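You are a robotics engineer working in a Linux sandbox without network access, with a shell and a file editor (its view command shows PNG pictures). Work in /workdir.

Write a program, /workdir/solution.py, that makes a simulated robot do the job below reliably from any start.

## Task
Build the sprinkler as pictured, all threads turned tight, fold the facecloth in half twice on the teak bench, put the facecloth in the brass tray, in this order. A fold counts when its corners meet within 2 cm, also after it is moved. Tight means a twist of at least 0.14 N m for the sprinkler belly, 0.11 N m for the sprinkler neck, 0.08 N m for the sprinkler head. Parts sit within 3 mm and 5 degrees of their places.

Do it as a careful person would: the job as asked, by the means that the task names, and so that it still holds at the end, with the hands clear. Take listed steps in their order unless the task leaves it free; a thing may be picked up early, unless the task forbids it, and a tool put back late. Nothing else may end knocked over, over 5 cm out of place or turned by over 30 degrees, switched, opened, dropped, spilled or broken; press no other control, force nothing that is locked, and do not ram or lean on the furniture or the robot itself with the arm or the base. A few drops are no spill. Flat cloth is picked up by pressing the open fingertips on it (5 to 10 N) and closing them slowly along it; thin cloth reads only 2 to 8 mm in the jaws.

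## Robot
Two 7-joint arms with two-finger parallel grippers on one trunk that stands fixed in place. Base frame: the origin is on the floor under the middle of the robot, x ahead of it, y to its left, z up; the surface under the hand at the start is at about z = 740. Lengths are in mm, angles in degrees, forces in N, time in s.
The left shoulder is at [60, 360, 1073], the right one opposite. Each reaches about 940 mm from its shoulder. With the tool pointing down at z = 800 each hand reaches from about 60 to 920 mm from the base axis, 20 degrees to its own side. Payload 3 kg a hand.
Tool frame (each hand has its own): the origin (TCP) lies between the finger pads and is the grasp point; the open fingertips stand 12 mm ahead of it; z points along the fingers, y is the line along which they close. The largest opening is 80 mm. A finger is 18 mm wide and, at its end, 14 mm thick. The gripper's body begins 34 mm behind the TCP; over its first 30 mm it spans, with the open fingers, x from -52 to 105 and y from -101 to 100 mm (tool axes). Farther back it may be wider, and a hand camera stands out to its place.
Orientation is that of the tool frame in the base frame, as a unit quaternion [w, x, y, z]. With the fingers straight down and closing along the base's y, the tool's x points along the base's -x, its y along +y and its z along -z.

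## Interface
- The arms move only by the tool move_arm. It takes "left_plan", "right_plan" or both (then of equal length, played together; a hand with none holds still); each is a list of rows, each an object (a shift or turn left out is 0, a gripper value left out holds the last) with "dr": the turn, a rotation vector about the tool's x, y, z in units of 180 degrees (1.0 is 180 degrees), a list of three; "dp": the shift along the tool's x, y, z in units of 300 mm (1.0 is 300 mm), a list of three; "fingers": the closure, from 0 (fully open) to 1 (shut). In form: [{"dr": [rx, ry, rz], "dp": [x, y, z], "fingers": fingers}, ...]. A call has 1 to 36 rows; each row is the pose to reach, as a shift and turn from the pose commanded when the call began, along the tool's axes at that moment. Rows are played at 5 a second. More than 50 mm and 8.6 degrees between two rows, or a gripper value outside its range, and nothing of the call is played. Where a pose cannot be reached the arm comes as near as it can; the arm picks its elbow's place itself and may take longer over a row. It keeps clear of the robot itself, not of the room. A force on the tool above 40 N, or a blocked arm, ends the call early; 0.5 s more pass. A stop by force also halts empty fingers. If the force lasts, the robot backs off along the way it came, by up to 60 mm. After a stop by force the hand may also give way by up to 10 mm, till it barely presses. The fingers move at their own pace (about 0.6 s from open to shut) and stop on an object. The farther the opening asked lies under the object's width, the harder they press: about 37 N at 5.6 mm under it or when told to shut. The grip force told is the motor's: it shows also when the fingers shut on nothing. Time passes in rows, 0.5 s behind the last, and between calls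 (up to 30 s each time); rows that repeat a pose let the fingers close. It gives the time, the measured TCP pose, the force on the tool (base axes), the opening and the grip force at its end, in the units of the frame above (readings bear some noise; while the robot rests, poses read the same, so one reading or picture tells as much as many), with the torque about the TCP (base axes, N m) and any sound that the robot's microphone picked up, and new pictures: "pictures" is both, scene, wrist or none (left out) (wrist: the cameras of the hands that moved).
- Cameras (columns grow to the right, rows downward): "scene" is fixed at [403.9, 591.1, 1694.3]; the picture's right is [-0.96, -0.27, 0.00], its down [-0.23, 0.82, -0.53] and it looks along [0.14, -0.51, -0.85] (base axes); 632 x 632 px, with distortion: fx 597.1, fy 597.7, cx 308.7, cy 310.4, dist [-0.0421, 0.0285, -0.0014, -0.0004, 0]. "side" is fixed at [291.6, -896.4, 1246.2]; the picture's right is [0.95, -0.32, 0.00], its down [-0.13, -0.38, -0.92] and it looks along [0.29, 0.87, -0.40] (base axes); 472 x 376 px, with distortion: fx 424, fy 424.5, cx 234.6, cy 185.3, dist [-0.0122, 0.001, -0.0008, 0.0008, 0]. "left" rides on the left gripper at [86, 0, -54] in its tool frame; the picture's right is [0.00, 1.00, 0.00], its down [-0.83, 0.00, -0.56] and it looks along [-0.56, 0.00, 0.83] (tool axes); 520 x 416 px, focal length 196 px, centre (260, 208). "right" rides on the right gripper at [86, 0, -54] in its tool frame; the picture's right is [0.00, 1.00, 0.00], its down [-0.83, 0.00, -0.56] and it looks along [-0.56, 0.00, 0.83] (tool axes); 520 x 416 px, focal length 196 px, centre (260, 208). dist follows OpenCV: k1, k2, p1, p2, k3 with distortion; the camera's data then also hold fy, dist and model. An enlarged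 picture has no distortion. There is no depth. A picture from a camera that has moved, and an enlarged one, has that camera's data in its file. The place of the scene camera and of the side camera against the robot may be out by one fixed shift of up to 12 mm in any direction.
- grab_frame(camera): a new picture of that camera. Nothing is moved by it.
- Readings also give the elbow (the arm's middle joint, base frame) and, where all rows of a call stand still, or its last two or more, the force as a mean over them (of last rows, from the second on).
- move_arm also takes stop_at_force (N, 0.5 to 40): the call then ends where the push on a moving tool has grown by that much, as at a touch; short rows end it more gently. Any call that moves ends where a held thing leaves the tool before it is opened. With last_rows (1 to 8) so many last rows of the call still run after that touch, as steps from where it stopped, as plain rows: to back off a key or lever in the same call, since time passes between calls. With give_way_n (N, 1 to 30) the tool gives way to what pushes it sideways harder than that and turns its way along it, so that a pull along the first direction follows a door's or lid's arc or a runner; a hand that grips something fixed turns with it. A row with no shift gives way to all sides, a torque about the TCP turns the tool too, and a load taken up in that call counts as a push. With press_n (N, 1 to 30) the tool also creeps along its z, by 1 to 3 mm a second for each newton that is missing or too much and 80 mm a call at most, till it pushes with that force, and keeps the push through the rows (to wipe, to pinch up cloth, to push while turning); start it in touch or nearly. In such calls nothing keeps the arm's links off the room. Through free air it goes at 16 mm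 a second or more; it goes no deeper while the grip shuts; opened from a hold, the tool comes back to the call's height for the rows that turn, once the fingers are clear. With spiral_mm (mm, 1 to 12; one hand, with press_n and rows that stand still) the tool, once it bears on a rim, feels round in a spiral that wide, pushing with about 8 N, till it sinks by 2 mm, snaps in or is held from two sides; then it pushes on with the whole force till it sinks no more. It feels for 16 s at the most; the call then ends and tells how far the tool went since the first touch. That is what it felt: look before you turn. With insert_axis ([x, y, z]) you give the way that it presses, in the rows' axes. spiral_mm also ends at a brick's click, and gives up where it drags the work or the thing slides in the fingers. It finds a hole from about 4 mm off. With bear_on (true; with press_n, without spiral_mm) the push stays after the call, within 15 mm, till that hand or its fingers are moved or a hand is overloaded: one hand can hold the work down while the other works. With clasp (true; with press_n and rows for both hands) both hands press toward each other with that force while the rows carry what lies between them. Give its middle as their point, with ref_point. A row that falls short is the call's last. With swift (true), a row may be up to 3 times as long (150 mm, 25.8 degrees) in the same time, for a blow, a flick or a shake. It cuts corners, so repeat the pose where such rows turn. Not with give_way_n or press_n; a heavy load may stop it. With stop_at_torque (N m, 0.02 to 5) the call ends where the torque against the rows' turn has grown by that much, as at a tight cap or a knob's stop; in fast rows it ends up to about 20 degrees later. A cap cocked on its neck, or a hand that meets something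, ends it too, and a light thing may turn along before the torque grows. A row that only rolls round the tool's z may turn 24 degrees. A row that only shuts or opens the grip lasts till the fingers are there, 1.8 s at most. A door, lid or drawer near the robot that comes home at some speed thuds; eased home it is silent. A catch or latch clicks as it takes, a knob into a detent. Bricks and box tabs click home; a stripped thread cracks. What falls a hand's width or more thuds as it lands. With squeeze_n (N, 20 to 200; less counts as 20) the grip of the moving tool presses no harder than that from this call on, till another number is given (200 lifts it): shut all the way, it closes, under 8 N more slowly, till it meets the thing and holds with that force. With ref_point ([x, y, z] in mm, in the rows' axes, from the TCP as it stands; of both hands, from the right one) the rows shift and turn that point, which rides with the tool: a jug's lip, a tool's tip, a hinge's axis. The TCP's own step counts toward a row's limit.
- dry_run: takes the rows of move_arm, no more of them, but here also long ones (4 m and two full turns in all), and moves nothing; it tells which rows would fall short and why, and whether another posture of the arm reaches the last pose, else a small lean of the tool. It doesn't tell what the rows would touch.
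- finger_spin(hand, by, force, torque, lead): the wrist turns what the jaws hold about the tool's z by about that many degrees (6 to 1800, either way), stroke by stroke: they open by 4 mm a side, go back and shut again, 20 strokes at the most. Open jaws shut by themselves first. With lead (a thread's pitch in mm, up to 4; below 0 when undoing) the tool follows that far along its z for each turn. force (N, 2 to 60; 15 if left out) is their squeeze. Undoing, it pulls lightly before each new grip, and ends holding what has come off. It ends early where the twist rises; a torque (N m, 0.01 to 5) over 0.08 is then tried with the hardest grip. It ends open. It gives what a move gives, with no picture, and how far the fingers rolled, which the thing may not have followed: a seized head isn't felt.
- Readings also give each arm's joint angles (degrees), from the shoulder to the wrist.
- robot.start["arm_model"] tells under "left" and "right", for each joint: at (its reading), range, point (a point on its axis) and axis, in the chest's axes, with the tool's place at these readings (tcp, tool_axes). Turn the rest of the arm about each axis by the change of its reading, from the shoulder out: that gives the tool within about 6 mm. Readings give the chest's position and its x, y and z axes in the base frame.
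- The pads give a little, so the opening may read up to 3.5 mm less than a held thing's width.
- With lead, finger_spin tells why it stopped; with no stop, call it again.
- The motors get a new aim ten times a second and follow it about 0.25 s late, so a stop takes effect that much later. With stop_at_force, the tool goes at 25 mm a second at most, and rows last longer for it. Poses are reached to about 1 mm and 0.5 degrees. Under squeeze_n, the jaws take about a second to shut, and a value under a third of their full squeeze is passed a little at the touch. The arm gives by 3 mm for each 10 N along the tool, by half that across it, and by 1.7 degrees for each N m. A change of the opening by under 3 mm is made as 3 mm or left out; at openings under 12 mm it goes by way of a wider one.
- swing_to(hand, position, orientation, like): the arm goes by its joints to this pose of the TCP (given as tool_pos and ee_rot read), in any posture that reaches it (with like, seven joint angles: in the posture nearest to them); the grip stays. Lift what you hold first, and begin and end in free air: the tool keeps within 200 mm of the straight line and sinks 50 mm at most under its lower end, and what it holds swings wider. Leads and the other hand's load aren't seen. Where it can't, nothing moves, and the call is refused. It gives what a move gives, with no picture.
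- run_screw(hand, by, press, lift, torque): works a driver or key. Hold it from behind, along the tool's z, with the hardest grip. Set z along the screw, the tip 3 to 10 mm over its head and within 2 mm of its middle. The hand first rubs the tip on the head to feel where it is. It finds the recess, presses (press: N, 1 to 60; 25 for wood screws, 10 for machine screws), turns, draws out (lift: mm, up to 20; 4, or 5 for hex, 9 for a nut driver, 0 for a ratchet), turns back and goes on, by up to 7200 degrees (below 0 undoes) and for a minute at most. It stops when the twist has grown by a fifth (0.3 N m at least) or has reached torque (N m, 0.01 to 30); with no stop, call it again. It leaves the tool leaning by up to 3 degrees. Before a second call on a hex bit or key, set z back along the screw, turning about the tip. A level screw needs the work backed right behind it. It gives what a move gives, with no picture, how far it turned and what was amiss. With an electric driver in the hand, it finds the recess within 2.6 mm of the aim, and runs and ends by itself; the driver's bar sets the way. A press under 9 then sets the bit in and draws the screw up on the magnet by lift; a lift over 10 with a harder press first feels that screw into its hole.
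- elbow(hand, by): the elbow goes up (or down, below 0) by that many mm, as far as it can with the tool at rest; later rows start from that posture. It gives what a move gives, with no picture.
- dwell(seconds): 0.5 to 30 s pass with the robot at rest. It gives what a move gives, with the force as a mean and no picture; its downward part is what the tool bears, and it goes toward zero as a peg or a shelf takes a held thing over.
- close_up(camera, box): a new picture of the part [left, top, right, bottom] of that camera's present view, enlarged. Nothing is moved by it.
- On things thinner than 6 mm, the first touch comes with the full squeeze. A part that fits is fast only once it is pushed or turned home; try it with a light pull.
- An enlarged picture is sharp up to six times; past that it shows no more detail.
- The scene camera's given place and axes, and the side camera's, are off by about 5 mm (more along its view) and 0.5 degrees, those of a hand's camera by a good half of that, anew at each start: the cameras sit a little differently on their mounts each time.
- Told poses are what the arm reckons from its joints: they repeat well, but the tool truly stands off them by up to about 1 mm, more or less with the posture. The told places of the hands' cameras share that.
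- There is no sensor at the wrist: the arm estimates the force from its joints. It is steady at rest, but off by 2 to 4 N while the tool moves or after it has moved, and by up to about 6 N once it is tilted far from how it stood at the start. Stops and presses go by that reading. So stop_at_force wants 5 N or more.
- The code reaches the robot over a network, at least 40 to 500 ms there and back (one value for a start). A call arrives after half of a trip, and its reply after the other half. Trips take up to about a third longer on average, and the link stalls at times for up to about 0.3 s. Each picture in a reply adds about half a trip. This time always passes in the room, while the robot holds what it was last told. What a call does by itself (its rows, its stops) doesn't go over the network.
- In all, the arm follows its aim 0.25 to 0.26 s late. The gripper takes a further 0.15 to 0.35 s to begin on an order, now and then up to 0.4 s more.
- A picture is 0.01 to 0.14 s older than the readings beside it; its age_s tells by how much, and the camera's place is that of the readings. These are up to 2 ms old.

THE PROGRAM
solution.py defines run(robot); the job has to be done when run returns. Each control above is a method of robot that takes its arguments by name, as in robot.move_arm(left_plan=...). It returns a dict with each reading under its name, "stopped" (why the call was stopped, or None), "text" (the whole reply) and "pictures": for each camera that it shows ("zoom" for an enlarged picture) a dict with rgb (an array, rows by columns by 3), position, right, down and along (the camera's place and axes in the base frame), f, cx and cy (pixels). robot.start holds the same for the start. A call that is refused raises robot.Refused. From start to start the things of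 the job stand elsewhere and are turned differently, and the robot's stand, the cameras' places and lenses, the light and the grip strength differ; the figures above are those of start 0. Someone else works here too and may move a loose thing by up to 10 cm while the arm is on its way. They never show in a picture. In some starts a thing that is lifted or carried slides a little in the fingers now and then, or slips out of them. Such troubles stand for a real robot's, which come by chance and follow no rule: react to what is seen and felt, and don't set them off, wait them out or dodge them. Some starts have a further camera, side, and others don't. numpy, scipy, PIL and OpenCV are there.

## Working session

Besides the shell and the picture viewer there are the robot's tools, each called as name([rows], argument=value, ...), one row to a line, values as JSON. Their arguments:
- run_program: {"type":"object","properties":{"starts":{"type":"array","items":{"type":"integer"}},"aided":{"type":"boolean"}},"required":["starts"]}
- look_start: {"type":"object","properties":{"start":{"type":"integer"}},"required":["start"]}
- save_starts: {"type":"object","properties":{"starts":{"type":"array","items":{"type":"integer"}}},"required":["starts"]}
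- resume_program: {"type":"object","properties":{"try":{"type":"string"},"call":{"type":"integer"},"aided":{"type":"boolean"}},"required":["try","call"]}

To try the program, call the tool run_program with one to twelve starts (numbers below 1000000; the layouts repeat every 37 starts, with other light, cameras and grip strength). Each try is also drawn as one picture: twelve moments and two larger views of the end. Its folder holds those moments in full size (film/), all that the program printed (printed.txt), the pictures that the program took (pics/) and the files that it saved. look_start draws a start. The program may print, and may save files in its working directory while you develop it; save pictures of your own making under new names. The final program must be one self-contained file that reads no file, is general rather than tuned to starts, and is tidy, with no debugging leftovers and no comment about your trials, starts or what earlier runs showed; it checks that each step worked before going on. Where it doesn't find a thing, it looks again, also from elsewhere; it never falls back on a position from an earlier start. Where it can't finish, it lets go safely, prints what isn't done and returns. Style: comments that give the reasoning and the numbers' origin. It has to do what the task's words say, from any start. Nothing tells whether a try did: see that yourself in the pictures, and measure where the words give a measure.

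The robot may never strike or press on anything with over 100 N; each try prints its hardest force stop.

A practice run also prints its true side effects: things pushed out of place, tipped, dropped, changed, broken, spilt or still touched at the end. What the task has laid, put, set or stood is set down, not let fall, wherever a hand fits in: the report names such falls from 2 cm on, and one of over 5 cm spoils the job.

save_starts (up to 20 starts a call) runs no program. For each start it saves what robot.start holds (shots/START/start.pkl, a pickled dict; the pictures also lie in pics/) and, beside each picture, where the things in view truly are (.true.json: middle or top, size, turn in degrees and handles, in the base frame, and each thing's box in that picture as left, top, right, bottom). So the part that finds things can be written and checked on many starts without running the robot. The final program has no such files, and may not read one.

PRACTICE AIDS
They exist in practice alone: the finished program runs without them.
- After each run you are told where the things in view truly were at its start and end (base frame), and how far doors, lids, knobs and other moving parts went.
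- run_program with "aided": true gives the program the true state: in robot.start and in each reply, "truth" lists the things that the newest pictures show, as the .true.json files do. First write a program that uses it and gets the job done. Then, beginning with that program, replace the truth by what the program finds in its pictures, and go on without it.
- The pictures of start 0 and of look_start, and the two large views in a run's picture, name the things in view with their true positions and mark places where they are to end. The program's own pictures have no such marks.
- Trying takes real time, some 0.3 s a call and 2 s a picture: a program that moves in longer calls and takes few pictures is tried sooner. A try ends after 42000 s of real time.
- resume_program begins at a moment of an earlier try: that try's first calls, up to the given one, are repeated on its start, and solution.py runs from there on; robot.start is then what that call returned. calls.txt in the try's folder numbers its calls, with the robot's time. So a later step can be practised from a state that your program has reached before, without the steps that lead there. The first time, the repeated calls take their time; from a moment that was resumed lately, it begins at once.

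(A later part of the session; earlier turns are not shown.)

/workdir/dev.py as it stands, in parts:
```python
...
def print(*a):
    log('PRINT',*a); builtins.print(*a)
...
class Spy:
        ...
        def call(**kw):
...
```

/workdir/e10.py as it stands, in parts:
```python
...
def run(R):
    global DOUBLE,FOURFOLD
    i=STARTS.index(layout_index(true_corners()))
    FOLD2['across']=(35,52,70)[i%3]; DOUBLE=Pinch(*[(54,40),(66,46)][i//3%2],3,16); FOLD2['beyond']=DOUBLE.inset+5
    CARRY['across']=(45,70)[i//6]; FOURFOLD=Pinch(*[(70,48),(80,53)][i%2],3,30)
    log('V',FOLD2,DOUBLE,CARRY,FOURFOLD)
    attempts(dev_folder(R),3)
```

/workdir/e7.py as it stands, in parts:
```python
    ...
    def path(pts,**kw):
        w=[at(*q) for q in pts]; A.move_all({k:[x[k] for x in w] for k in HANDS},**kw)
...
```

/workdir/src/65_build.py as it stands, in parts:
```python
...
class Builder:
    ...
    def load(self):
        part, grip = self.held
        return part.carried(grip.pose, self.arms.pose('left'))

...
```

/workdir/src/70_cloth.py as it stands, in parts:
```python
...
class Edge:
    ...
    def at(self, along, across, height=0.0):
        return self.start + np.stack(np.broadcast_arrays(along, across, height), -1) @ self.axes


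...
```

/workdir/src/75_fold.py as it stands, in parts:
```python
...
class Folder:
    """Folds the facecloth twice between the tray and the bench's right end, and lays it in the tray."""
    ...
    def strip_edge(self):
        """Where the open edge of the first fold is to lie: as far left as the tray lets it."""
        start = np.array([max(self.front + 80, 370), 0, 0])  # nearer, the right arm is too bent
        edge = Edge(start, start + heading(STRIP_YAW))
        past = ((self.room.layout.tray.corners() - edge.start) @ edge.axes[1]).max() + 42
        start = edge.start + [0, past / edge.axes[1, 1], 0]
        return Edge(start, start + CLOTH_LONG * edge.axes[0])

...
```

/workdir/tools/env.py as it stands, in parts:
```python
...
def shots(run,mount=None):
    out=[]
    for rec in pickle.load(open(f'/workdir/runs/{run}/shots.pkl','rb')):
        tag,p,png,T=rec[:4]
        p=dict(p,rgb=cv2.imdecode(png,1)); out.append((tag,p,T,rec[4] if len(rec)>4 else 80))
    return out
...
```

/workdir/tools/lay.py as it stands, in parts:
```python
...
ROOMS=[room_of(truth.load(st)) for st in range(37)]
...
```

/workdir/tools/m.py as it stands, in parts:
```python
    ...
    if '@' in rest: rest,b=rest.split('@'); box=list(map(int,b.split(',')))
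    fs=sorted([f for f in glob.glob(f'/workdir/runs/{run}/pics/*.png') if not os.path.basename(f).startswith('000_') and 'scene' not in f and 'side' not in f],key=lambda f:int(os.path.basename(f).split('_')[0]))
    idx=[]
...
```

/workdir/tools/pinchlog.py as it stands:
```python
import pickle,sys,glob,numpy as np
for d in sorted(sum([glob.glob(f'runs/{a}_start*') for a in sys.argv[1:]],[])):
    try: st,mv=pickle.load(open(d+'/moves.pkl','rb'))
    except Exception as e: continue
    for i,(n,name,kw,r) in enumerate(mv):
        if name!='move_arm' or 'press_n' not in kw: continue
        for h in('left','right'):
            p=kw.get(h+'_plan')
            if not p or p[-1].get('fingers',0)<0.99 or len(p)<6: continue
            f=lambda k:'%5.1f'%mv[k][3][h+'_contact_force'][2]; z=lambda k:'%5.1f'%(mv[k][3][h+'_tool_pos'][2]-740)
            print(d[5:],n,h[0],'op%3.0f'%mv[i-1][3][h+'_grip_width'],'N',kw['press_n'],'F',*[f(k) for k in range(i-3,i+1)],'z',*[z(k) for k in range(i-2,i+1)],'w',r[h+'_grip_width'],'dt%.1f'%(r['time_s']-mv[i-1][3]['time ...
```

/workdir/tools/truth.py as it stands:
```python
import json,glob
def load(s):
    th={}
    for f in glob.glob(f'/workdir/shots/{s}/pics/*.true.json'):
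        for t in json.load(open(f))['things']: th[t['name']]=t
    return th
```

View /workdir/v/a.png

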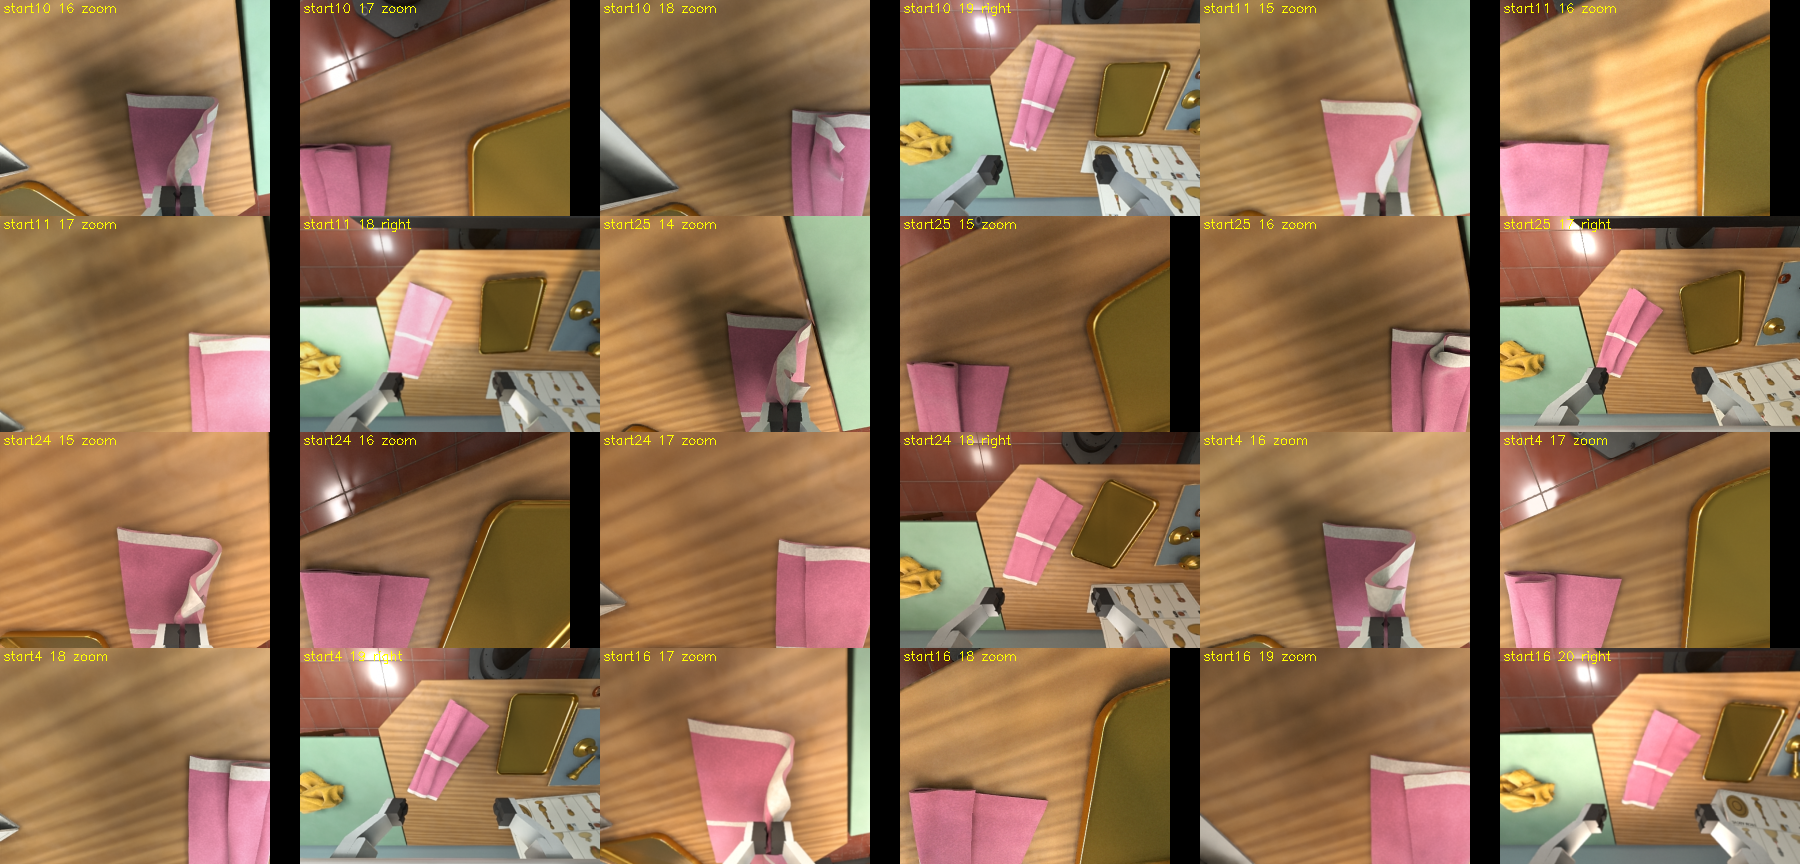

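```bash
cd /workdir && python3 - <<'EOF'
import pickle
for d,a,b in(('033_start3',64,78),('033_start24',64,72),('033_start16',74,82),('032_start23',85,98),('030_start35',68,84)):
    st,mv=pickle.load(open(f'runs/{d}/moves.pkl','rb'))
    print(d,[(n,r['left_grip_width'],r['right_grip_width']) for n,name,kw,r in mv if a<=n<=b])
EOF
sed -n '/pressed left/,$p' runs/032_start23/log.txt | cut -c1-170 | head -30; for s in 35 24 3; do echo == $s; sed -n '/pinched left/,$p' runs/030_start$s/log.txt | cut -c1-150 | head -16; done; cat e9.py | sed -n '1,200p' | grep -n -i -A14 "pass 2\|pass2" | head -60
```

```text
033_start3 [(64, 34.1, 34.4), (65, 9.9, 34.4), (66, 9.9, 34.4), (67, 3.1, 24.8), (68, 3.1, 33.2), (69, 3.1, 5.3), (70, 3.1, 2.2), (71, 3.1, 2.2), (74, 3.1, 2.2), (75, 34.1, 34.1), (76, 34.1, 34.1), (77, 34.1, 34.1), (78, 34.1, 79.4)]
033_start24 [(64, 34.4, 34.0), (65, 10.0, 34.0), (66, 10.0, 34.0), (67, 8.8, 33.6), (68, 8.8, 34.0), (69, 8.8, 0.0), (70, 8.8, 0.0), (71, 4.0, 0.0), (72, 48.0, 0.0)]
033_start16 [(74, 34.1, 33.7), (75, 9.9, 33.7), (76, 9.9, 33.7), (77, 8.8, 33.7), (78, 8.8, 33.7), (79, 8.8, 0.0), (80, 8.6, 0.0), (81, 4.2, 0.0), (82, 48.2, 0.0)]
032_start23 [(85, 36.0, 36.2), (86, 6.1, 36.2), (87, 6.1, 36.2), (88, 6.1, 36.2), (89, 6.1, 36.5), (90, 6.1, 5.8), (91, 4.3, 5.5), (92, 4.3, 5.5), (95, 4.3, 5.5), (96, 36.0, 35.4), (97, 36.0, 35.4), (98, 36.0, 35.4)]
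030_start35 [(68, 35.5, 36.2), (69, 4.8, 36.2), (70, 4.8, 36.2), (71, 4.8, 36.5), (72, 4.8, 36.5), (73, 4.8, 6.0), (74, 4.6, 5.8), (75, 4.6, 5.8), (76, 4.6, 5.8), (79, 4.6, 5.8), (83, 4.6, 5.8)]
 130 #85   pressed left 15.8
 143 #86   pinched left 16.5 w 6.1
 149 #89   pressed right 16.3
 163 #90   pinched right 16.2 w 5.8
 173 #94   tail [-6.3 -39.2 0] [387.1 -49.1 0] 393.5 1.6 4.6 0.98 0.97
 173 #94    T tail [[391 147 115] [397 6 9] [1 -1 3] [6 138 116]] e1 141 139 max 416 open 0.59 top 131
 194 #100   piece [[-8.6 -7.6] [398 -9] [-11 111] [405 113]] 0.97 L [406.6 416] W [118.6 122]
 194 #100    T piece [[383 -9 4] [397 6 6] [5 1 3] [-2 -6 6]] e1 21 10 max 399 open 0.51 top 20
 202 #104   pressed right 19.3
 211 #105   pinched right 19.1 w 7.2
 220 #108    T placed [[69 6 37] [185 -20 17] [30 5 3] [25 -1 7]] e1 120 9 max 161 open 0.28 top 68
 231 #112   piece [[7 -6] [253 4] [25 113] [234 112]] 1 L [246 209] W [119 108]
 231 #112    T piece [[8 -4 21] [186 -20 19] [30 5 3] [25 -1 7]] e1 179 9 max 179 open 0.29 top 53
 241 #118   pressed right 24.1
 246 #119   pinched right 24.2 w 16.8
 251 #121    T lifted [[173 7 241] [223 -21 136] [189 15 238] [182 7 244]] e1 57 11 max 57 open 0.1 top 278
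 263 #124    T down [[21 6 15] [157 -29 28] [35 13 12] [28 6 18]] e1 140 10 max 140 open 0.25 top 65
 271 #128   piece [[-3 6] [258 -0.58] [16 114] [219 114]] 1.1 L [261 203] W [108 114.6]
 271 #128    T piece [[-10 16 10] [179 -27 26] [17 12 7] [3 11 7]] e1 193 14 max 193 open 0.29 top 48
== 35
 130 #69 pinched left 16 15 15.4 w 4.8
 144 #73 pinched right 16.4 15.7 16.2 w 6
 151 #77 hung [[798 -181 1036] [797 -181 796] [420 -68 795] [427 -47 1037]] open 0.13 top 1051
 156 #79   gaps far [211 40] [214 40] [40 30 18 113 1 32 34] [6 36 -3 96 2 47 -158]
 156 #80 tail [[750 -317 856] [782 -228 743] [415 -86 743] [378 -187 857]] open 0.57 top 872
 156 #81   tail left [4.1 -41.4] err [2.9 -41.7 3] -6 0.97
 156 #82   tail right [-4.6 -30.2] err [0.78 -38.4 3] 0 0.97
 161 #83   gaps down [102 36] [104 40] [44 38 8 116 -10 27 38] [12 54 -2 84 3 42 -151]
 161 #84 placed [[777 -242 746] [782 -228 742] [415 -86 742] [408 -102 746]] open 0.5 top 764
 161 #85 push 2.7 3.9
 172 #88 fold1 [[779 -234 754] [782 -227 743] [416 -84 743] [415 -92 755]] open 0.52 top 763
 172 #89 ERR1 [2 7.8 -0.27 7.6]
 193 #97 pinched right 19.4 18.5 18.6 w 4.6
 198 #99 mid [[624 -182 910] [633 -292 748] [420 -86 743] [420 -96 753]] open 0.36 top 910
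 203 #101 placed [[459 -112 791] [549 -274 748] [420 -86 743] [418 -94 754]] open 0.29 top 791
 210 #105 fold2 [[412 -89 777] [550 -274 747] [420 -86 743] [418 -94 754]] open 0.3 top 790
== 24
 110 #69 pinched left 16.5 15.9 15.7 w 4.4
 124 #73 pinched right 16.8 15.8 16 w 6.4
 130 #77 hung [[849 -306 1036] [843 -310 794] [469 -186 793] [478 -171 1035]] open 0.13 top 1052
 135 #79   gaps far [210 40] [213 40] [61 50 -3 74 14 49 30] [-13 46 9 81 -9 54 -162]
 135 #80 tail [[801 -442 856] [826 -354 743] [460 -226 743] [429 -309 856]] open 0.54 top 872
 135 #81   tail left [-2.1 -23.2] err [-3.9 -39.9 3] 6 0.91
 135 #82   tail right [-8.3 -27.3] err [2.1 -39.1 3] -3 0.97
 138 #83   gaps down [110 40] [109 40] [63 57 -8 76 10 47 32] [-8 60 9 71 -11 50 -157]
 138 #84 placed [[823 -378 752] [826 -354 743] [460 -226 743] [449 -250 753]] open 0.52 top 768
 138 #85 push 2.2 0.1
 144 #88 fold1 [[826 -367 751] [826 -354 743] [460 -226 743] [454 -234 750]] open 0.52 top 765
 144 #89 ERR1 [-3 9.5 4.3 12.3]
 163 #97 pinched right 20.2 18.6 18.7 w 8.4
 168 #99 mid [[647 -297 907] [689 -334 896] [466 -225 743] [466 -234 751]] open 0.31 top 910
 172 #101 placed [[490 -241 782] [507 -239 823] [464 -225 743] [463 -229 753]] open 0.24 top 823
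 177 #105 fold2 [[440 -219 756] [484 -162 773] [464 -225 743] [464 -228 752]] open 0.28 top 782
== 3
 130 #69 pinched left 16.1 15.1 15.2 w 4
 144 #73 pinched right 18.4 16.9 16.9 w 6.2
 152 #77 hung [[797 -307 1034] [797 -302 793] [417 -192 796] [428 -176 1037]] open 0.12 top 1048
 156 #79   gaps far [211 40] [212 40] [71 47 -11 82 23 46 28] [-6 37 -1 96 1 47 -167]
 156 #80 tail [[746 -444 854] [780 -346 751] [407 -219 743] [377 -315 858]] open 0.53 top 869
 156 #81   tail left [-4.6 4.9] err [-0.27 -3.7 3] 0 0.98
 156 #82   tail right [-11 -4] err [-0.62 -4.3 11] 3 0.98
 162 #83   gaps down [100 36] [104 40] [73 52 -16 89 19 41 30] [-0 52 1 87 -1 41 -160]
 162 #84 placed [[773 -355 745] [782 -346 746] [407 -219 743] [402 -232 747]] open 0.48 top 762
 162 #85 push 1.4 4.5
 168 #88 fold1 [[775 -340 743] [776 -356 750] [403 -229 743] [408 -220 748]] open 0.51 top 760
 168 #89 ERR1 [1.8 -10.1 -6.1 -14.8]
 190 #97 pinched right 21.5 20.6 20.2 w 7.4
 195 #99 mid [[592 -281 918] [715 -286 743] [403 -229 743] [408 -220 748]] open 0.39 top 918
 200 #101 placed [[430 -231 793] [650 -245 743] [403 -229 743] [407 -220 748]] open 0.35 top 793
 206 #105 fold2 [[412 -217 756] [650 -245 743] [403 -229 743] [407 -220 748]] open 0.35 top 782
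```

```bash
cd /workdir && cat tools/reach.py | head -70; python3 - <<'EOF'
import json
for t in json.load(open('shots/3/pics/000_scene.true.json')) if True else []:
    print(t if isinstance(t,str) else {k:v for k,v in t.items() if k in('name','centre','top','size','yaw','top_z')})
EOF
```

```text
# offline: runs the Folder's choreography on a fake robot that only tracks the joints
exec(open('/workdir/tools/lay.py').read().split("if __name__")[0])
def probe(*a): pass
def log(*a): pass
TURNED=int(sys.argv[1])
class FA:
    def __init__(s,room):
        s.room=room; s.chain=CH; s.p={h:pose_at(S0[h+'_tool_pos']) for h in HANDS}; s.q={h:CH[h].told.copy() for h in HANDS}; s.w={h:80 for h in HANDS}; s.robot=s; s.worst={}; s.pts=room.obstacles(); s.tag=''
    def dwell(s,**k): pass
    def pose(s,h): return s.p[h].copy()
    def joints(s,h): return s.q[h]
    def width(s,h): return s.w[h]
    def note(s,k,v):
        import inspect
        if v<s.worst.get(k,(1e9,))[0]: s.worst[k]=(round(v),([f.function for f in inspect.stack(0) if f.function in dir(Folder) and f.function!='go']+['hang'])[0],*s.p['left'][:3].round().astype(int).tolist(),*s.p['right'][:3].round().astype(int).tolist())
    def move_all(s,ways,opening=None,**k):
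        hands=list(ways); pts=np.array([[s.p[h],*ways[h]] for h in hands]).swapaxes(0,1)
        for st in steps_through(pts,40,10):
            for h,p in zip(hands,st):
                q=CH[h].track(s.q[h],p[None])
                if q is None: s.note('FAIL '+h,-norm(backed(p,207)[:3]-SHOULDER[h]))
                else: s.q[h]=q[0]
                s.p[h]=p; s.note('reach '+h,800-norm(backed(p,207)[:3]-SHOULDER[h]))
                s.note('link',s.room.ball_gap(*CH[h].balls(s.q[h]),s.pts))
                if p[2]>800: s.note('hand',s.room.gap(p,40,s.pts))
            B=[CH[h].balls(s.q[h]) for h in HANDS]
            B=[(np.vstack([c,s.p[h][:3]+np.array([[0,-65,-65],[0,65,-65],[65,0,-70]])@axes_of(s.p[h]).T]),np.r_[r,42,42,45]) for (c,r),h in zip(B,HANDS)]
            s.note('arms',(spatial.distance.cdist(B[0][0],B[1][0])-B[0][1][:,None]-B[1][1]).min())
    def move(s,h,*w,**k): s.move_all({h:w},**k)
    def feel(s,h,*w,**k): s.move(h,*[at_height(x,max(x[2],755)) for x in w]); return False
    def grip(s,*a,**k): pass
    def play(s,*a,**k): pass
    def unwind(s,h): s.q[h]=CH[h].track(CH[h].told,steps_through([pose_at(S0[h+'_tool_pos']),s.p[h]]))[-1]; s.note('unwound',0)
def check(*a): pass
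class F2(Folder):
    def find_tail(s): return s.strip_edge()
    def inspect(s,edge,h):
        try: Folder.inspect(s,edge,h)
        except AttributeError: pass
        return edge
class FE:
    def closer(s,*a): return None
    def whole(s,*a): return None
for k in (map(int,sys.argv[2].split(',')) if len(sys.argv)>2 else range(37)):
    R=ROOMS[k]; A=FA(R); F=F2(A,FE(),R); find_tray=lambda v:R.layout.tray
    try:
        F.free_the_left_hand()
        try: F.calibrate()
        except Exception as e:
            if isinstance(e,Mishap): raise
        F.go('right',pose_at((F.front+190,F.end+230,1090),pitch=10)); F.go('right',pose_at((F.front+350,F.end+200,900),-40))
        A.move('right',pose_at(F.hook,170)); F.trail_down(480)
        A.move('right',pose_at(F.hook,170)); A.move('left',pose_at(F.hook+[0,330,-250],-60),pose_at(F.hook+[0,290,-290],-90,-55)); A.move('right',pose_at(F.hook,-90))
        find_facing_corner=lambda v,p,t:(p+t,1); F.catch_corner(np.array([0,100,-382.])); F.put_in_tray(F.fold_across(F.fold_lengthwise(F.lay_out(TURNED))))
    except Mishap as e:
        import traceback; print('MISHAP',e,[f.name for f in traceback.extract_tb(e.__traceback__)][1:])
    lim={'reach left':20,'reach right':20,'link':40,'hand':35,'arms':50}
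    print(k,{a:b for a,b in A.worst.items() if b[0]<lim.get(a,1)})
time_s
things
```

```bash
cd /workdir && python3 - <<'EOF'
import cv2,numpy as np
ims=[cv2.resize(cv2.imread(f'shots/{s}/pics/000_scene.png'),(400,400),interpolation=cv2.INTER_AREA) for s in (3,4,12,24,25,28,16,9)]
cv2.imwrite('v/a.png',np.vstack([np.hstack(ims[:4]),np.hstack(ims[4:])]))
EOF
```

```text
(no output)
```

View /workdir/v/a.png

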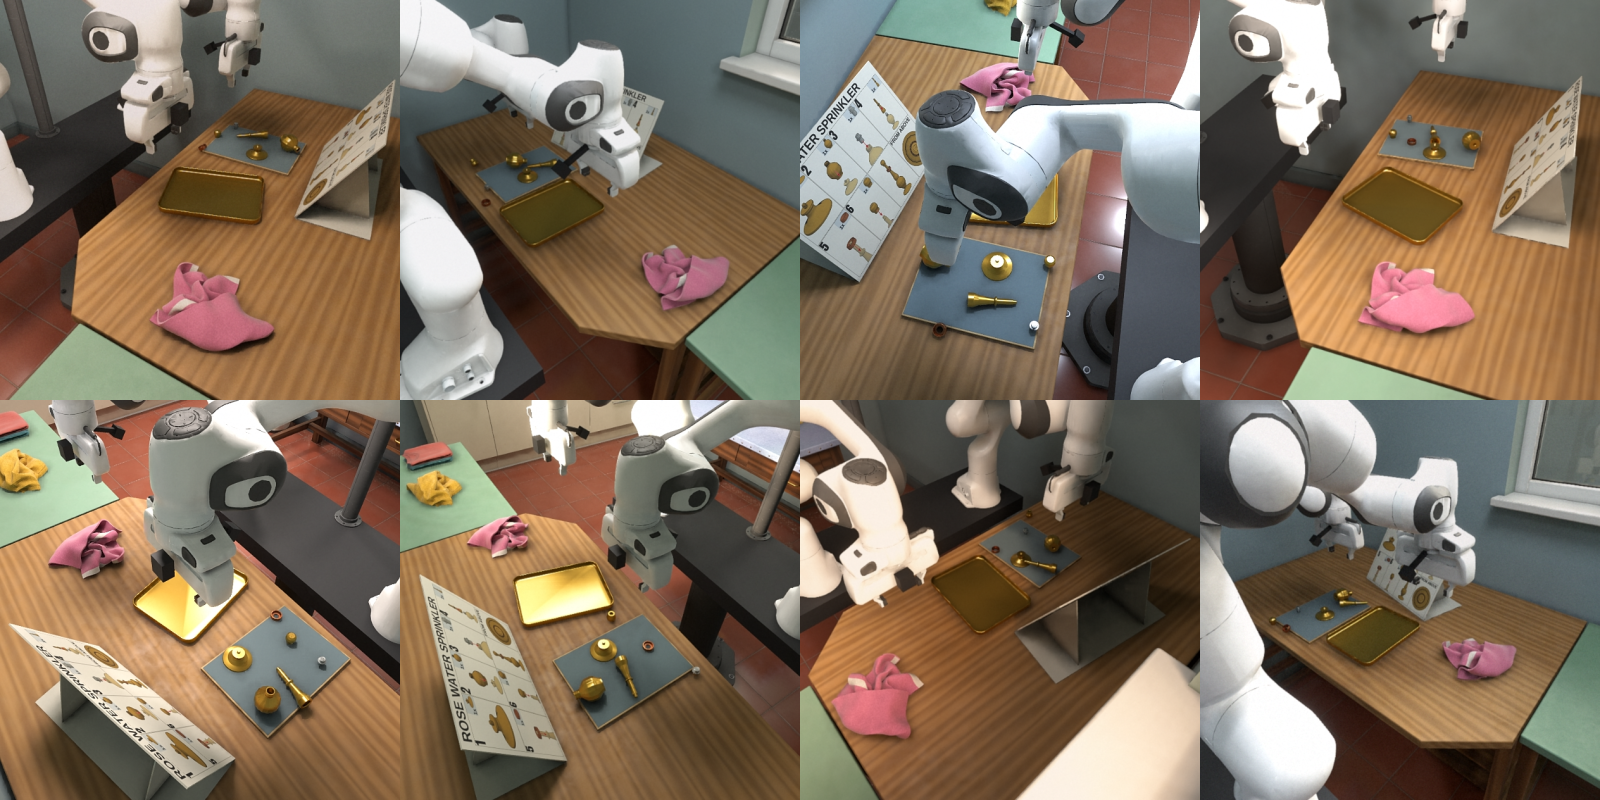

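```bash
cd /workdir && python3 - <<'EOF'
import json,glob
seen={}
for s in range(37):
    T={}
    for f in glob.glob(f'shots/{s}/pics/*.true.json'):
        for t in json.load(open(f))['things']: T[t['name']]=t
    b=[t for n,t in T.items() if 'bench' in n][0]; yR=b['top'][1]+650-1297; x0=b['top'][0]-399
    for n,t in T.items():
        c=t.get('centre') or t.get('top')
        if c and c[1]<yR: seen.setdefault(n,[]).append((s,round(c[0]-x0),round(c[1]-yR),c[2],t.get('size')))
for n,v in seen.items(): print(n,len(v),v[:7])
EOF
cat > /tmp/r.py <<'EOF'
exec(open('/workdir/tools/lay.py').read().split("if __name__")[0])
out=[]
for k in range(37):
    F=Folder(None,None,ROOMS[k]); e=F.strip_edge()
    far=e.at(397,0); near=e.at(0,0)
    out.append((k,round(F.front),round(near[1]),round((far[1]-F.end)/np.cos(np.radians(20)))))
print(sorted(out,key=lambda o:o[3]))
EOF
python3 /tmp/r.py
```

```text
[(25, 234, -234, 156), (11, 234, -181, 160), (0, 334, -174, 167), (20, 284, -171, 171), (26, 234, -119, 172), (2, 334, -168, 174), (3, 334, -212, 180), (14, 234, -161, 182), (36, 334, -153, 190), (6, 284, -200, 193), (31, 334, -148, 195), (23, 234, -92, 201), (17, 234, -140, 204), (13, 284, -137, 207), (35, 334, -85, 209), (10, 284, -184, 210), (12, 284, -233, 211), (18, 284, -180, 214), (22, 384, -181, 214), (8, 284, -178, 216), (33, 334, -126, 218), (15, 234, -125, 219), (28, 384, -224, 221), (29, 334, -121, 223), (5, 234, -119, 226), (32, 234, -169, 226), (21, 284, -68, 227), (27, 284, -118, 227), (16, 234, -163, 233), (30, 234, -63, 233), (24, 384, -209, 236), (7, 334, -151, 245), (4, 284, -248, 248), (1, 334, -88, 258), (34, 284, -187, 260), (19, 334, -128, 270), (9, 384, -175, 272)]
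```

```bash
cd /workdir && for s in 28 5 10 11 23 25 3 24 34 4 16; do echo "== $s"; grep -E "hang |facing|T catch|caught" runs/033_start$s/log.txt | cut -c10-100 | tr -s ' ' | tr '\n' '|' | sed 's/| hang/\n hang/g'; echo; done; tail -5 runs/033_start24/log.txt | cut -c1-200
```

```text
== 28
 hang 463.5 6 [51 83 -383.1] 2.4| facing [5.8 82.8 -383.1] 0.63| T catch 2 [45 -91 14]| caught 4.8
 hang 466.5 5 [48 86 -382.4] 4.3| facing [-12 85.2 -382.4] 0.69| T catch 2 [54 -88 10]| caught 4.9|
== 5
 hang 445.5 6 [-78 74 -356.4] 2.2| facing [6.4 73.7 -356.4] -0.56| T catch 2 [1 -2 0]| caught 0|
== 10
 hang 452.2 6 [54 110 -359.5] 3.8| facing [1.9 110 -359.5] 0.65| T catch 2 [5 7 3]| caught 3|
== 11
 hang 451.5 7 [72 101 -366.3] 4.5| facing [-7 100.8 -366.3] 0.82| T catch 2 [-2 6 0]| caught 2.9
 hang 421.5 7 [81 86 -368.1] 4.9| PRINT Facecloth: it did not hang with a corner to catch|
== 23
 hang 473.2 6 [-60 80 -359.2] 2.7|
== 25
 hang 461.2 6 [63 101 -370.5] 4.5| facing [-22.7 98.4 -370.5] 0.6| T catch 2 [15 4 -2]| caught 2.6
 hang 457.5 14 [-48 68 -357.6] 1.6| facing [30.9 60.6 -357.6] -0.72| T catch 0 [8 -27 -8]| facing [15.3 66.3 -357.6] -0.51| T catch 0 [6 -19 -7]| caught 0
 hang 456.8 14 [21 83 -377] 1.5| PRINT Facecloth: it did not hang with a corner to catch|
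== 3
 hang 465 7 [75 77 -372.1] 4.1| facing [-8 76.6 -372.1] 1| T catch 2 [-4 -2 1]| caught 3.1|
== 24
 hang 465 7 [72 113 -364.9] 4.2| facing [5.9 112.8 -364.9] 1.2| T catch 2 [-6 -5 -3]| caught 2.4
 hang 373.5 1 0 0|PRINT Facecloth: it did not hang with a corner to catch
 hang 475.5 4 [-117 95 -372.1] 2.6| PRINT Facecloth: it did not hang with a corner to catch|
== 34
 hang 340.5 1 0 0|PRINT Facecloth: it did not hang with a corner to catch
 hang 397.5 1 0 0|PRINT Facecloth: it did not hang with a corner to catch|
== 4
 hang 467.2 8 [102 101 -366.3] 4.5| facing [-8.8 100.6 -366.3] 0.84| T catch 2 [2 -3 0]| caught 2.4
 hang 456 6 [63 62 -385] 2.8| facing [-39.9 47.5 -385] -0.31| T catch 0 [86 -65 -5]| facing [-19.2 59 -385] 0.43| T catch 0 [44 -102 -5]| caught 0
 hang 459 6 [60 65 -386.6] 2.9| facing [31.5 56.9 -386.6] 0.26| T catch 0 [16 -76 -3]| facing [-26.4 59.4 -386.6] -0.33| T catch 0 [86 -50 -1]| facing [-31.5 56.9 -386.6] -0.32| T catch 0 [76 -71 -4]| caught 0|
== 16
 hang 456 7 [87 101 -343.5] 2.9| facing [-21 98.8 -343.5] 0.97| T catch 2 [-10 -16 -2]| caught 2.6|
 187 #97   corner [538.5 -442.5 740] 150 0.93
 193 #100   pressed right 18.7
 201 #101   pinched right 18.6 w 4.8
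 223 #116   hang 475.5 4 [-117 95 -372.1] 2.6
 237 #119 PRINT Facecloth: it did not hang with a corner to catch
```

```bash
cd /workdir && python3 - <<'EOF'
import pickle,glob,os,cv2,numpy as np
def pic(run,call,rank=0):
    sh=pickle.load(open(f'runs/{run}/shots.pkl','rb'))
    fs=sorted([f for f in glob.glob(f'runs/{run}/pics/*.png') if not os.path.basename(f).startswith('000_')],key=lambda f:int(os.path.basename(f).split('_')[0]))
    i=[k for k,s in enumerate(sh) if s[0]<=call][-1]+rank
    im=cv2.imread(fs[i]); s=min(220/im.shape[1],300/im.shape[0]); r=cv2.resize(im,None,fx=s,fy=s,interpolation=cv2.INTER_AREA); c=np.zeros((300,220,3),np.uint8); c[:r.shape[0],:r.shape[1]]=r[:300,:220]
    cv2.putText(c,f'{run[4:]} {sh[i][0]}',(3,12),0,0.42,(0,255,255),1); return c
rows=[[pic('033_start34',15),pic('033_start34',25),pic('033_start34',34),pic('033_start34',44),pic('033_start24',78),pic('033_start24',88),pic('033_start24',116),pic('033_start11',99)],
[pic('033_start28',50,k) for k in range(-5,3)],[pic('033_start4',109,k) for k in range(-5,3)],[pic('033_start5',60,k) for k in range(-5,3)]]
cv2.imwrite('v/a.png',np.vstack([np.hstack(r) for r in rows]))
EOF
```

```text
Traceback (most recent call last):
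  File "<stdin>", line 9, in <module>
  File "<stdin>", line 6, in pic
IndexError: list index out of range
```

View /workdir/v/a.png

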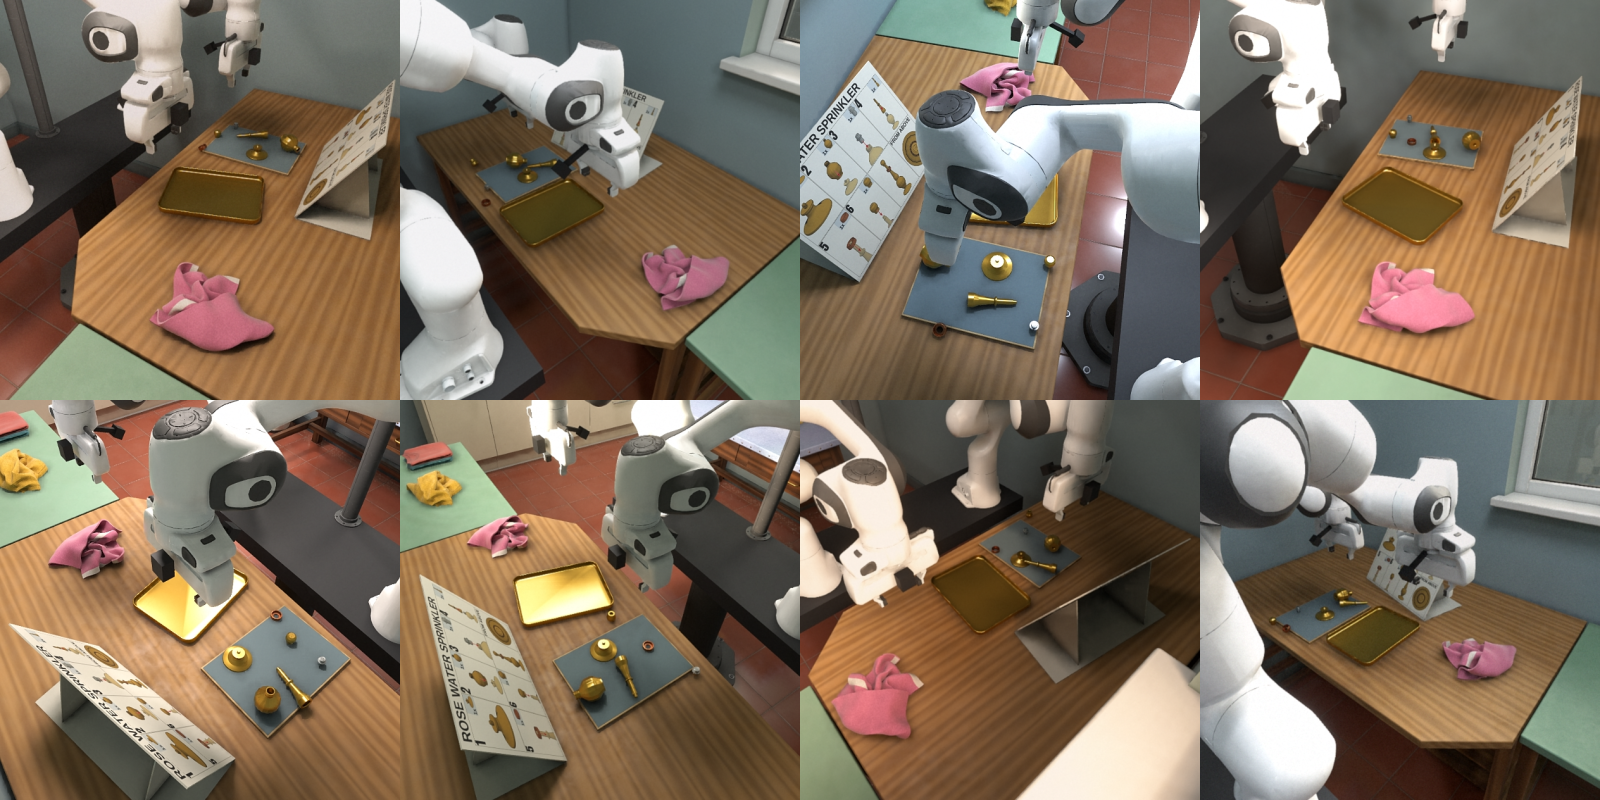

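```bash
cd /workdir && ls runs/033_start11/pics/*.png | wc -l; ls runs/033_start4/pics/*.png | wc -l; python3 -c "
import pickle
for s in (11,4,24,34): print(s,len(pickle.load(open(f'runs/033_start{s}/shots.pkl','rb'))))"; ls runs/033_start4/pics/*.png | xargs -n1 basename | tr '\n' ' '; cat tools/hang.py | head -30
```

```text
34
43
11 30
4 39
24 28
34 13
000_left.png 000_right.png 000_scene.png 000_side.png 001_scene.png 003_zoom.png 006_zoom.png 011_zoom.png 013_zoom.png 016_right.png 018_zoom.png 032_zoom.png 035_zoom.png 039_zoom.png 043_zoom.png 046_zoom.png 050_zoom.png 054_zoom.png 057_zoom.png 062_zoom.png 070_zoom.png 071_zoom.png 078_zoom.png 079_zoom.png 102_right.png 105_zoom.png 117_zoom.png 120_zoom.png 123_zoom.png 127_zoom.png 130_zoom.png 133_zoom.png 138_zoom.png 142_zoom.png 154_zoom.png 157_zoom.png 161_zoom.png 164_zoom.png 167_zoom.png 170_zoom.png 175_zoom.png 179_zoom.png 183_zoom.png exec(open('/workdir/tools/env.py').read())
import re
def hang_views(run):
    P=pics(run); d=glob.glob(f'/workdir/runs/{run}')[0]; st,moves=pickle.load(open(d+'/moves.pkl','rb'))
    l=[x for x in open(d+'/log.txt') if 'mount left' in x][-1]; a,b=re.findall(r'\[([^\]]*)\]',l)[:2]; f=lambda s:[float(x) if x not in('-','') else 0 for x in s.split(' ')]
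    m=np.r_[f(a),np.radians(f(b))]; out=[]
    for n,(p,T,w) in P.items():
        prev=[x for x in moves if x[0]<n]
        if p['f']>200 and prev and prev[-1][1]=='dwell' and abs(p['along'][2])<0.3:
            r=prev[-1][3]; q=r['right_ee_rot']; yaw=(Rotation.from_quat([*q[1:],q[0]])*Rotation.from_matrix(FINGERS_DOWN)).as_euler('ZYX',degrees=True)[0]
            out.append((View(p,m,w),pose_at(r['right_tool_pos'],yaw),np.array(T['facecloth']['own_corners'],float)))
    return out
```

```bash
cd /workdir && cat > tools/p.py <<'EOF'
# p.py cols w h run:call[~k0~k1][,call...] ...  newest picture at or before that call (k0..k1 = neighbours) -> v/a.png
import pickle,glob,os,cv2,numpy as np,sys
cols,W,H=map(int,sys.argv[1:4]); ims=[]
for a in sys.argv[4:]:
    run,rest=a.split(':'); d=glob.glob(f'/workdir/runs/{run}')[0]; sh=pickle.load(open(d+'/shots.pkl','rb'))
    fs=sorted([f for f in glob.glob(d+'/pics/*.png') if not os.path.basename(f).startswith('000_')],key=lambda f:int(os.path.basename(f).split('_')[0]))[-len(sh):]
    for t in rest.split(','):
        call,*k=map(int,t.split('~')); i0=([j for j,s in enumerate(sh) if s[0]<=call] or [0])[-1]
        for i in range(i0+(k[0] if k else 0),i0+(k[1] if k else 0)+1):
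            c=np.zeros((H,W,3),np.uint8)
            if 0<=i<len(fs):
                im=cv2.imread(fs[i]); s=min(W/im.shape[1],H/im.shape[0]); r=cv2.resize(im,None,fx=s,fy=s,interpolation=cv2.INTER_AREA if s<1 else cv2.INTER_CUBIC)[:H,:W]; c[:r.shape[0],:r.shape[1]]=r
                cv2.putText(c,f'{os.path.basename(d).replace("start","")} #{sh[i][0]}',(3,12),0,0.42,(0,255,255),1)
            ims.append(c)
while len(ims)%cols: ims.append(ims[0]*0)
cv2.imwrite('/workdir/v/a.png',np.vstack([np.hstack(ims[i:i+cols]) for i in range(0,len(ims),cols)]))
EOF
python3 tools/p.py 8 220 300 033_start34:15,25,34,44 033_start24:78,88,116 033_start11:99 033_start28:50~-5~2 033_start4:109~-5~2 033_start5:60~-5~2
```

```text
(no output)
```

View /workdir/v/a.png

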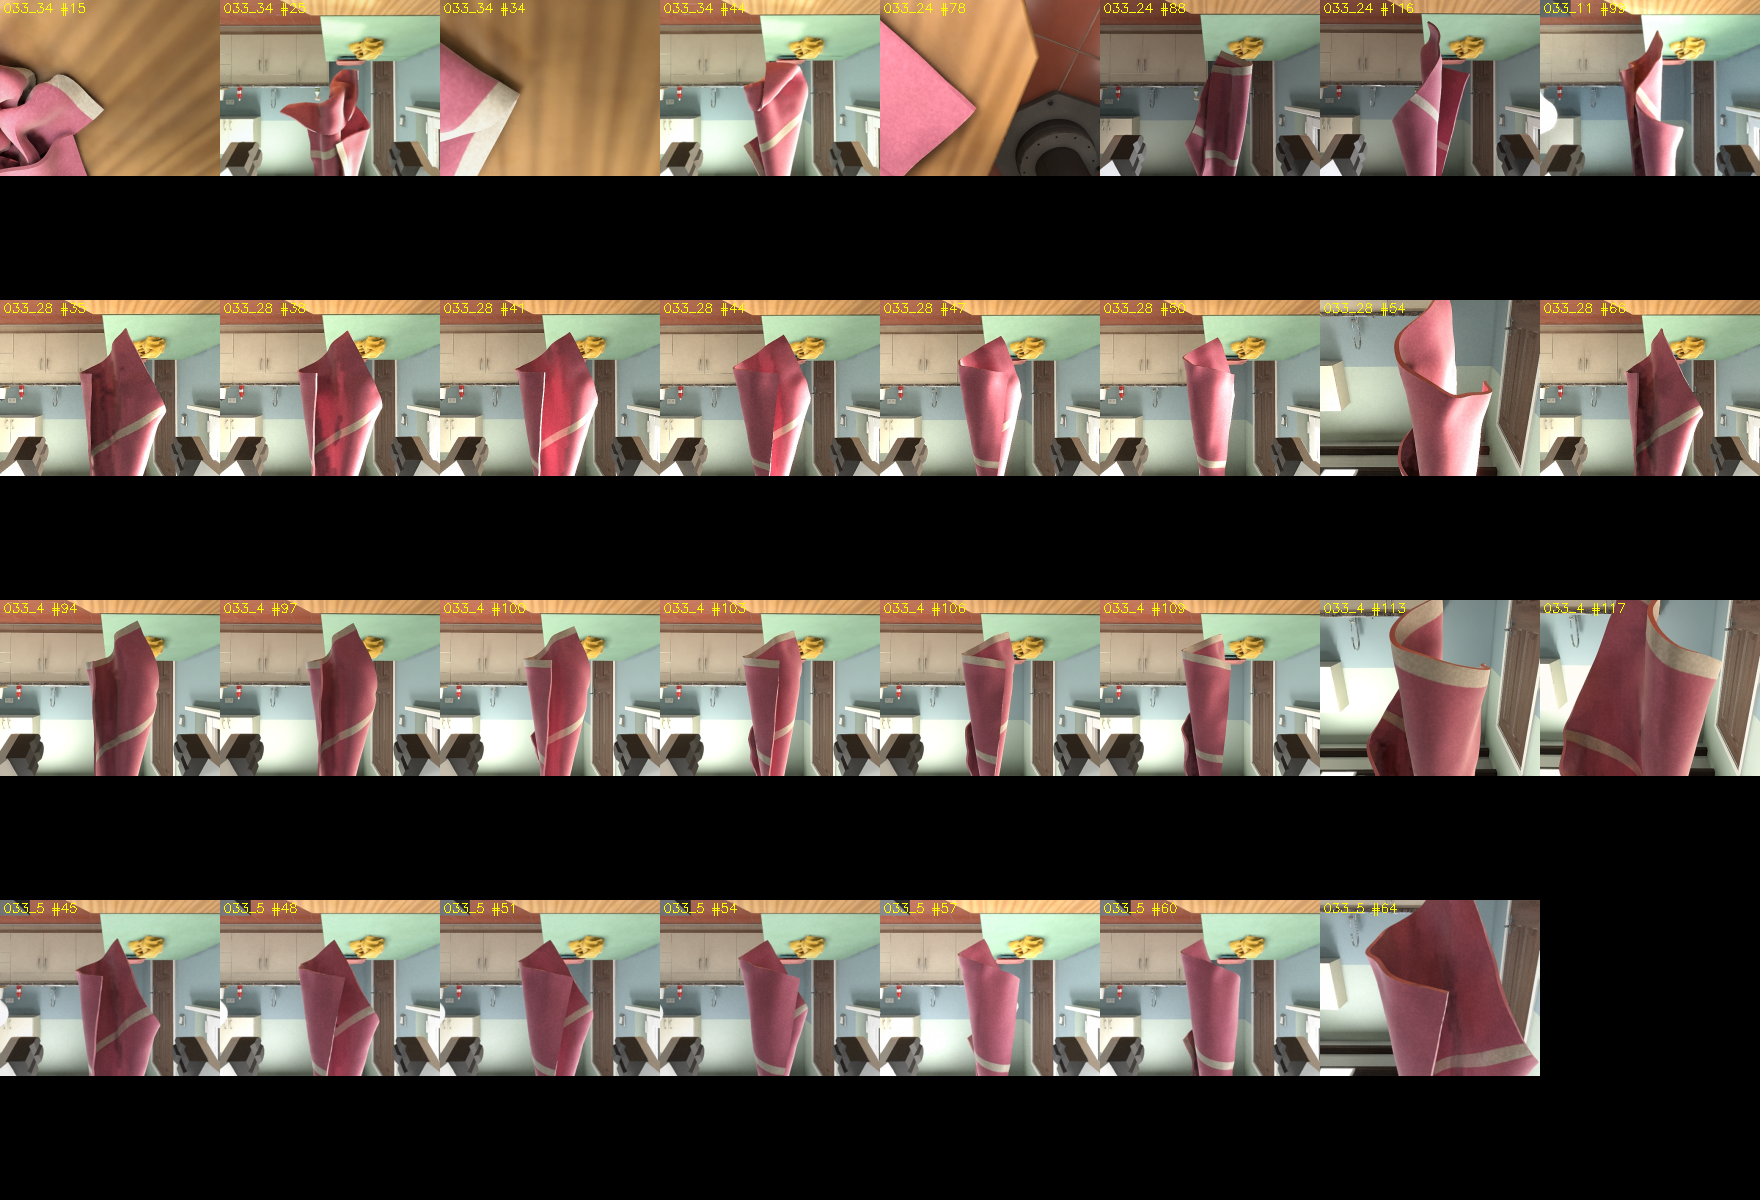

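```bash
cd /workdir && python3 tools/p.py 3 620 500 033_start28:54 033_start5:64 033_start4:113 033_start3:73~-1~0 033_start3:91
```

```text
(no output)
```

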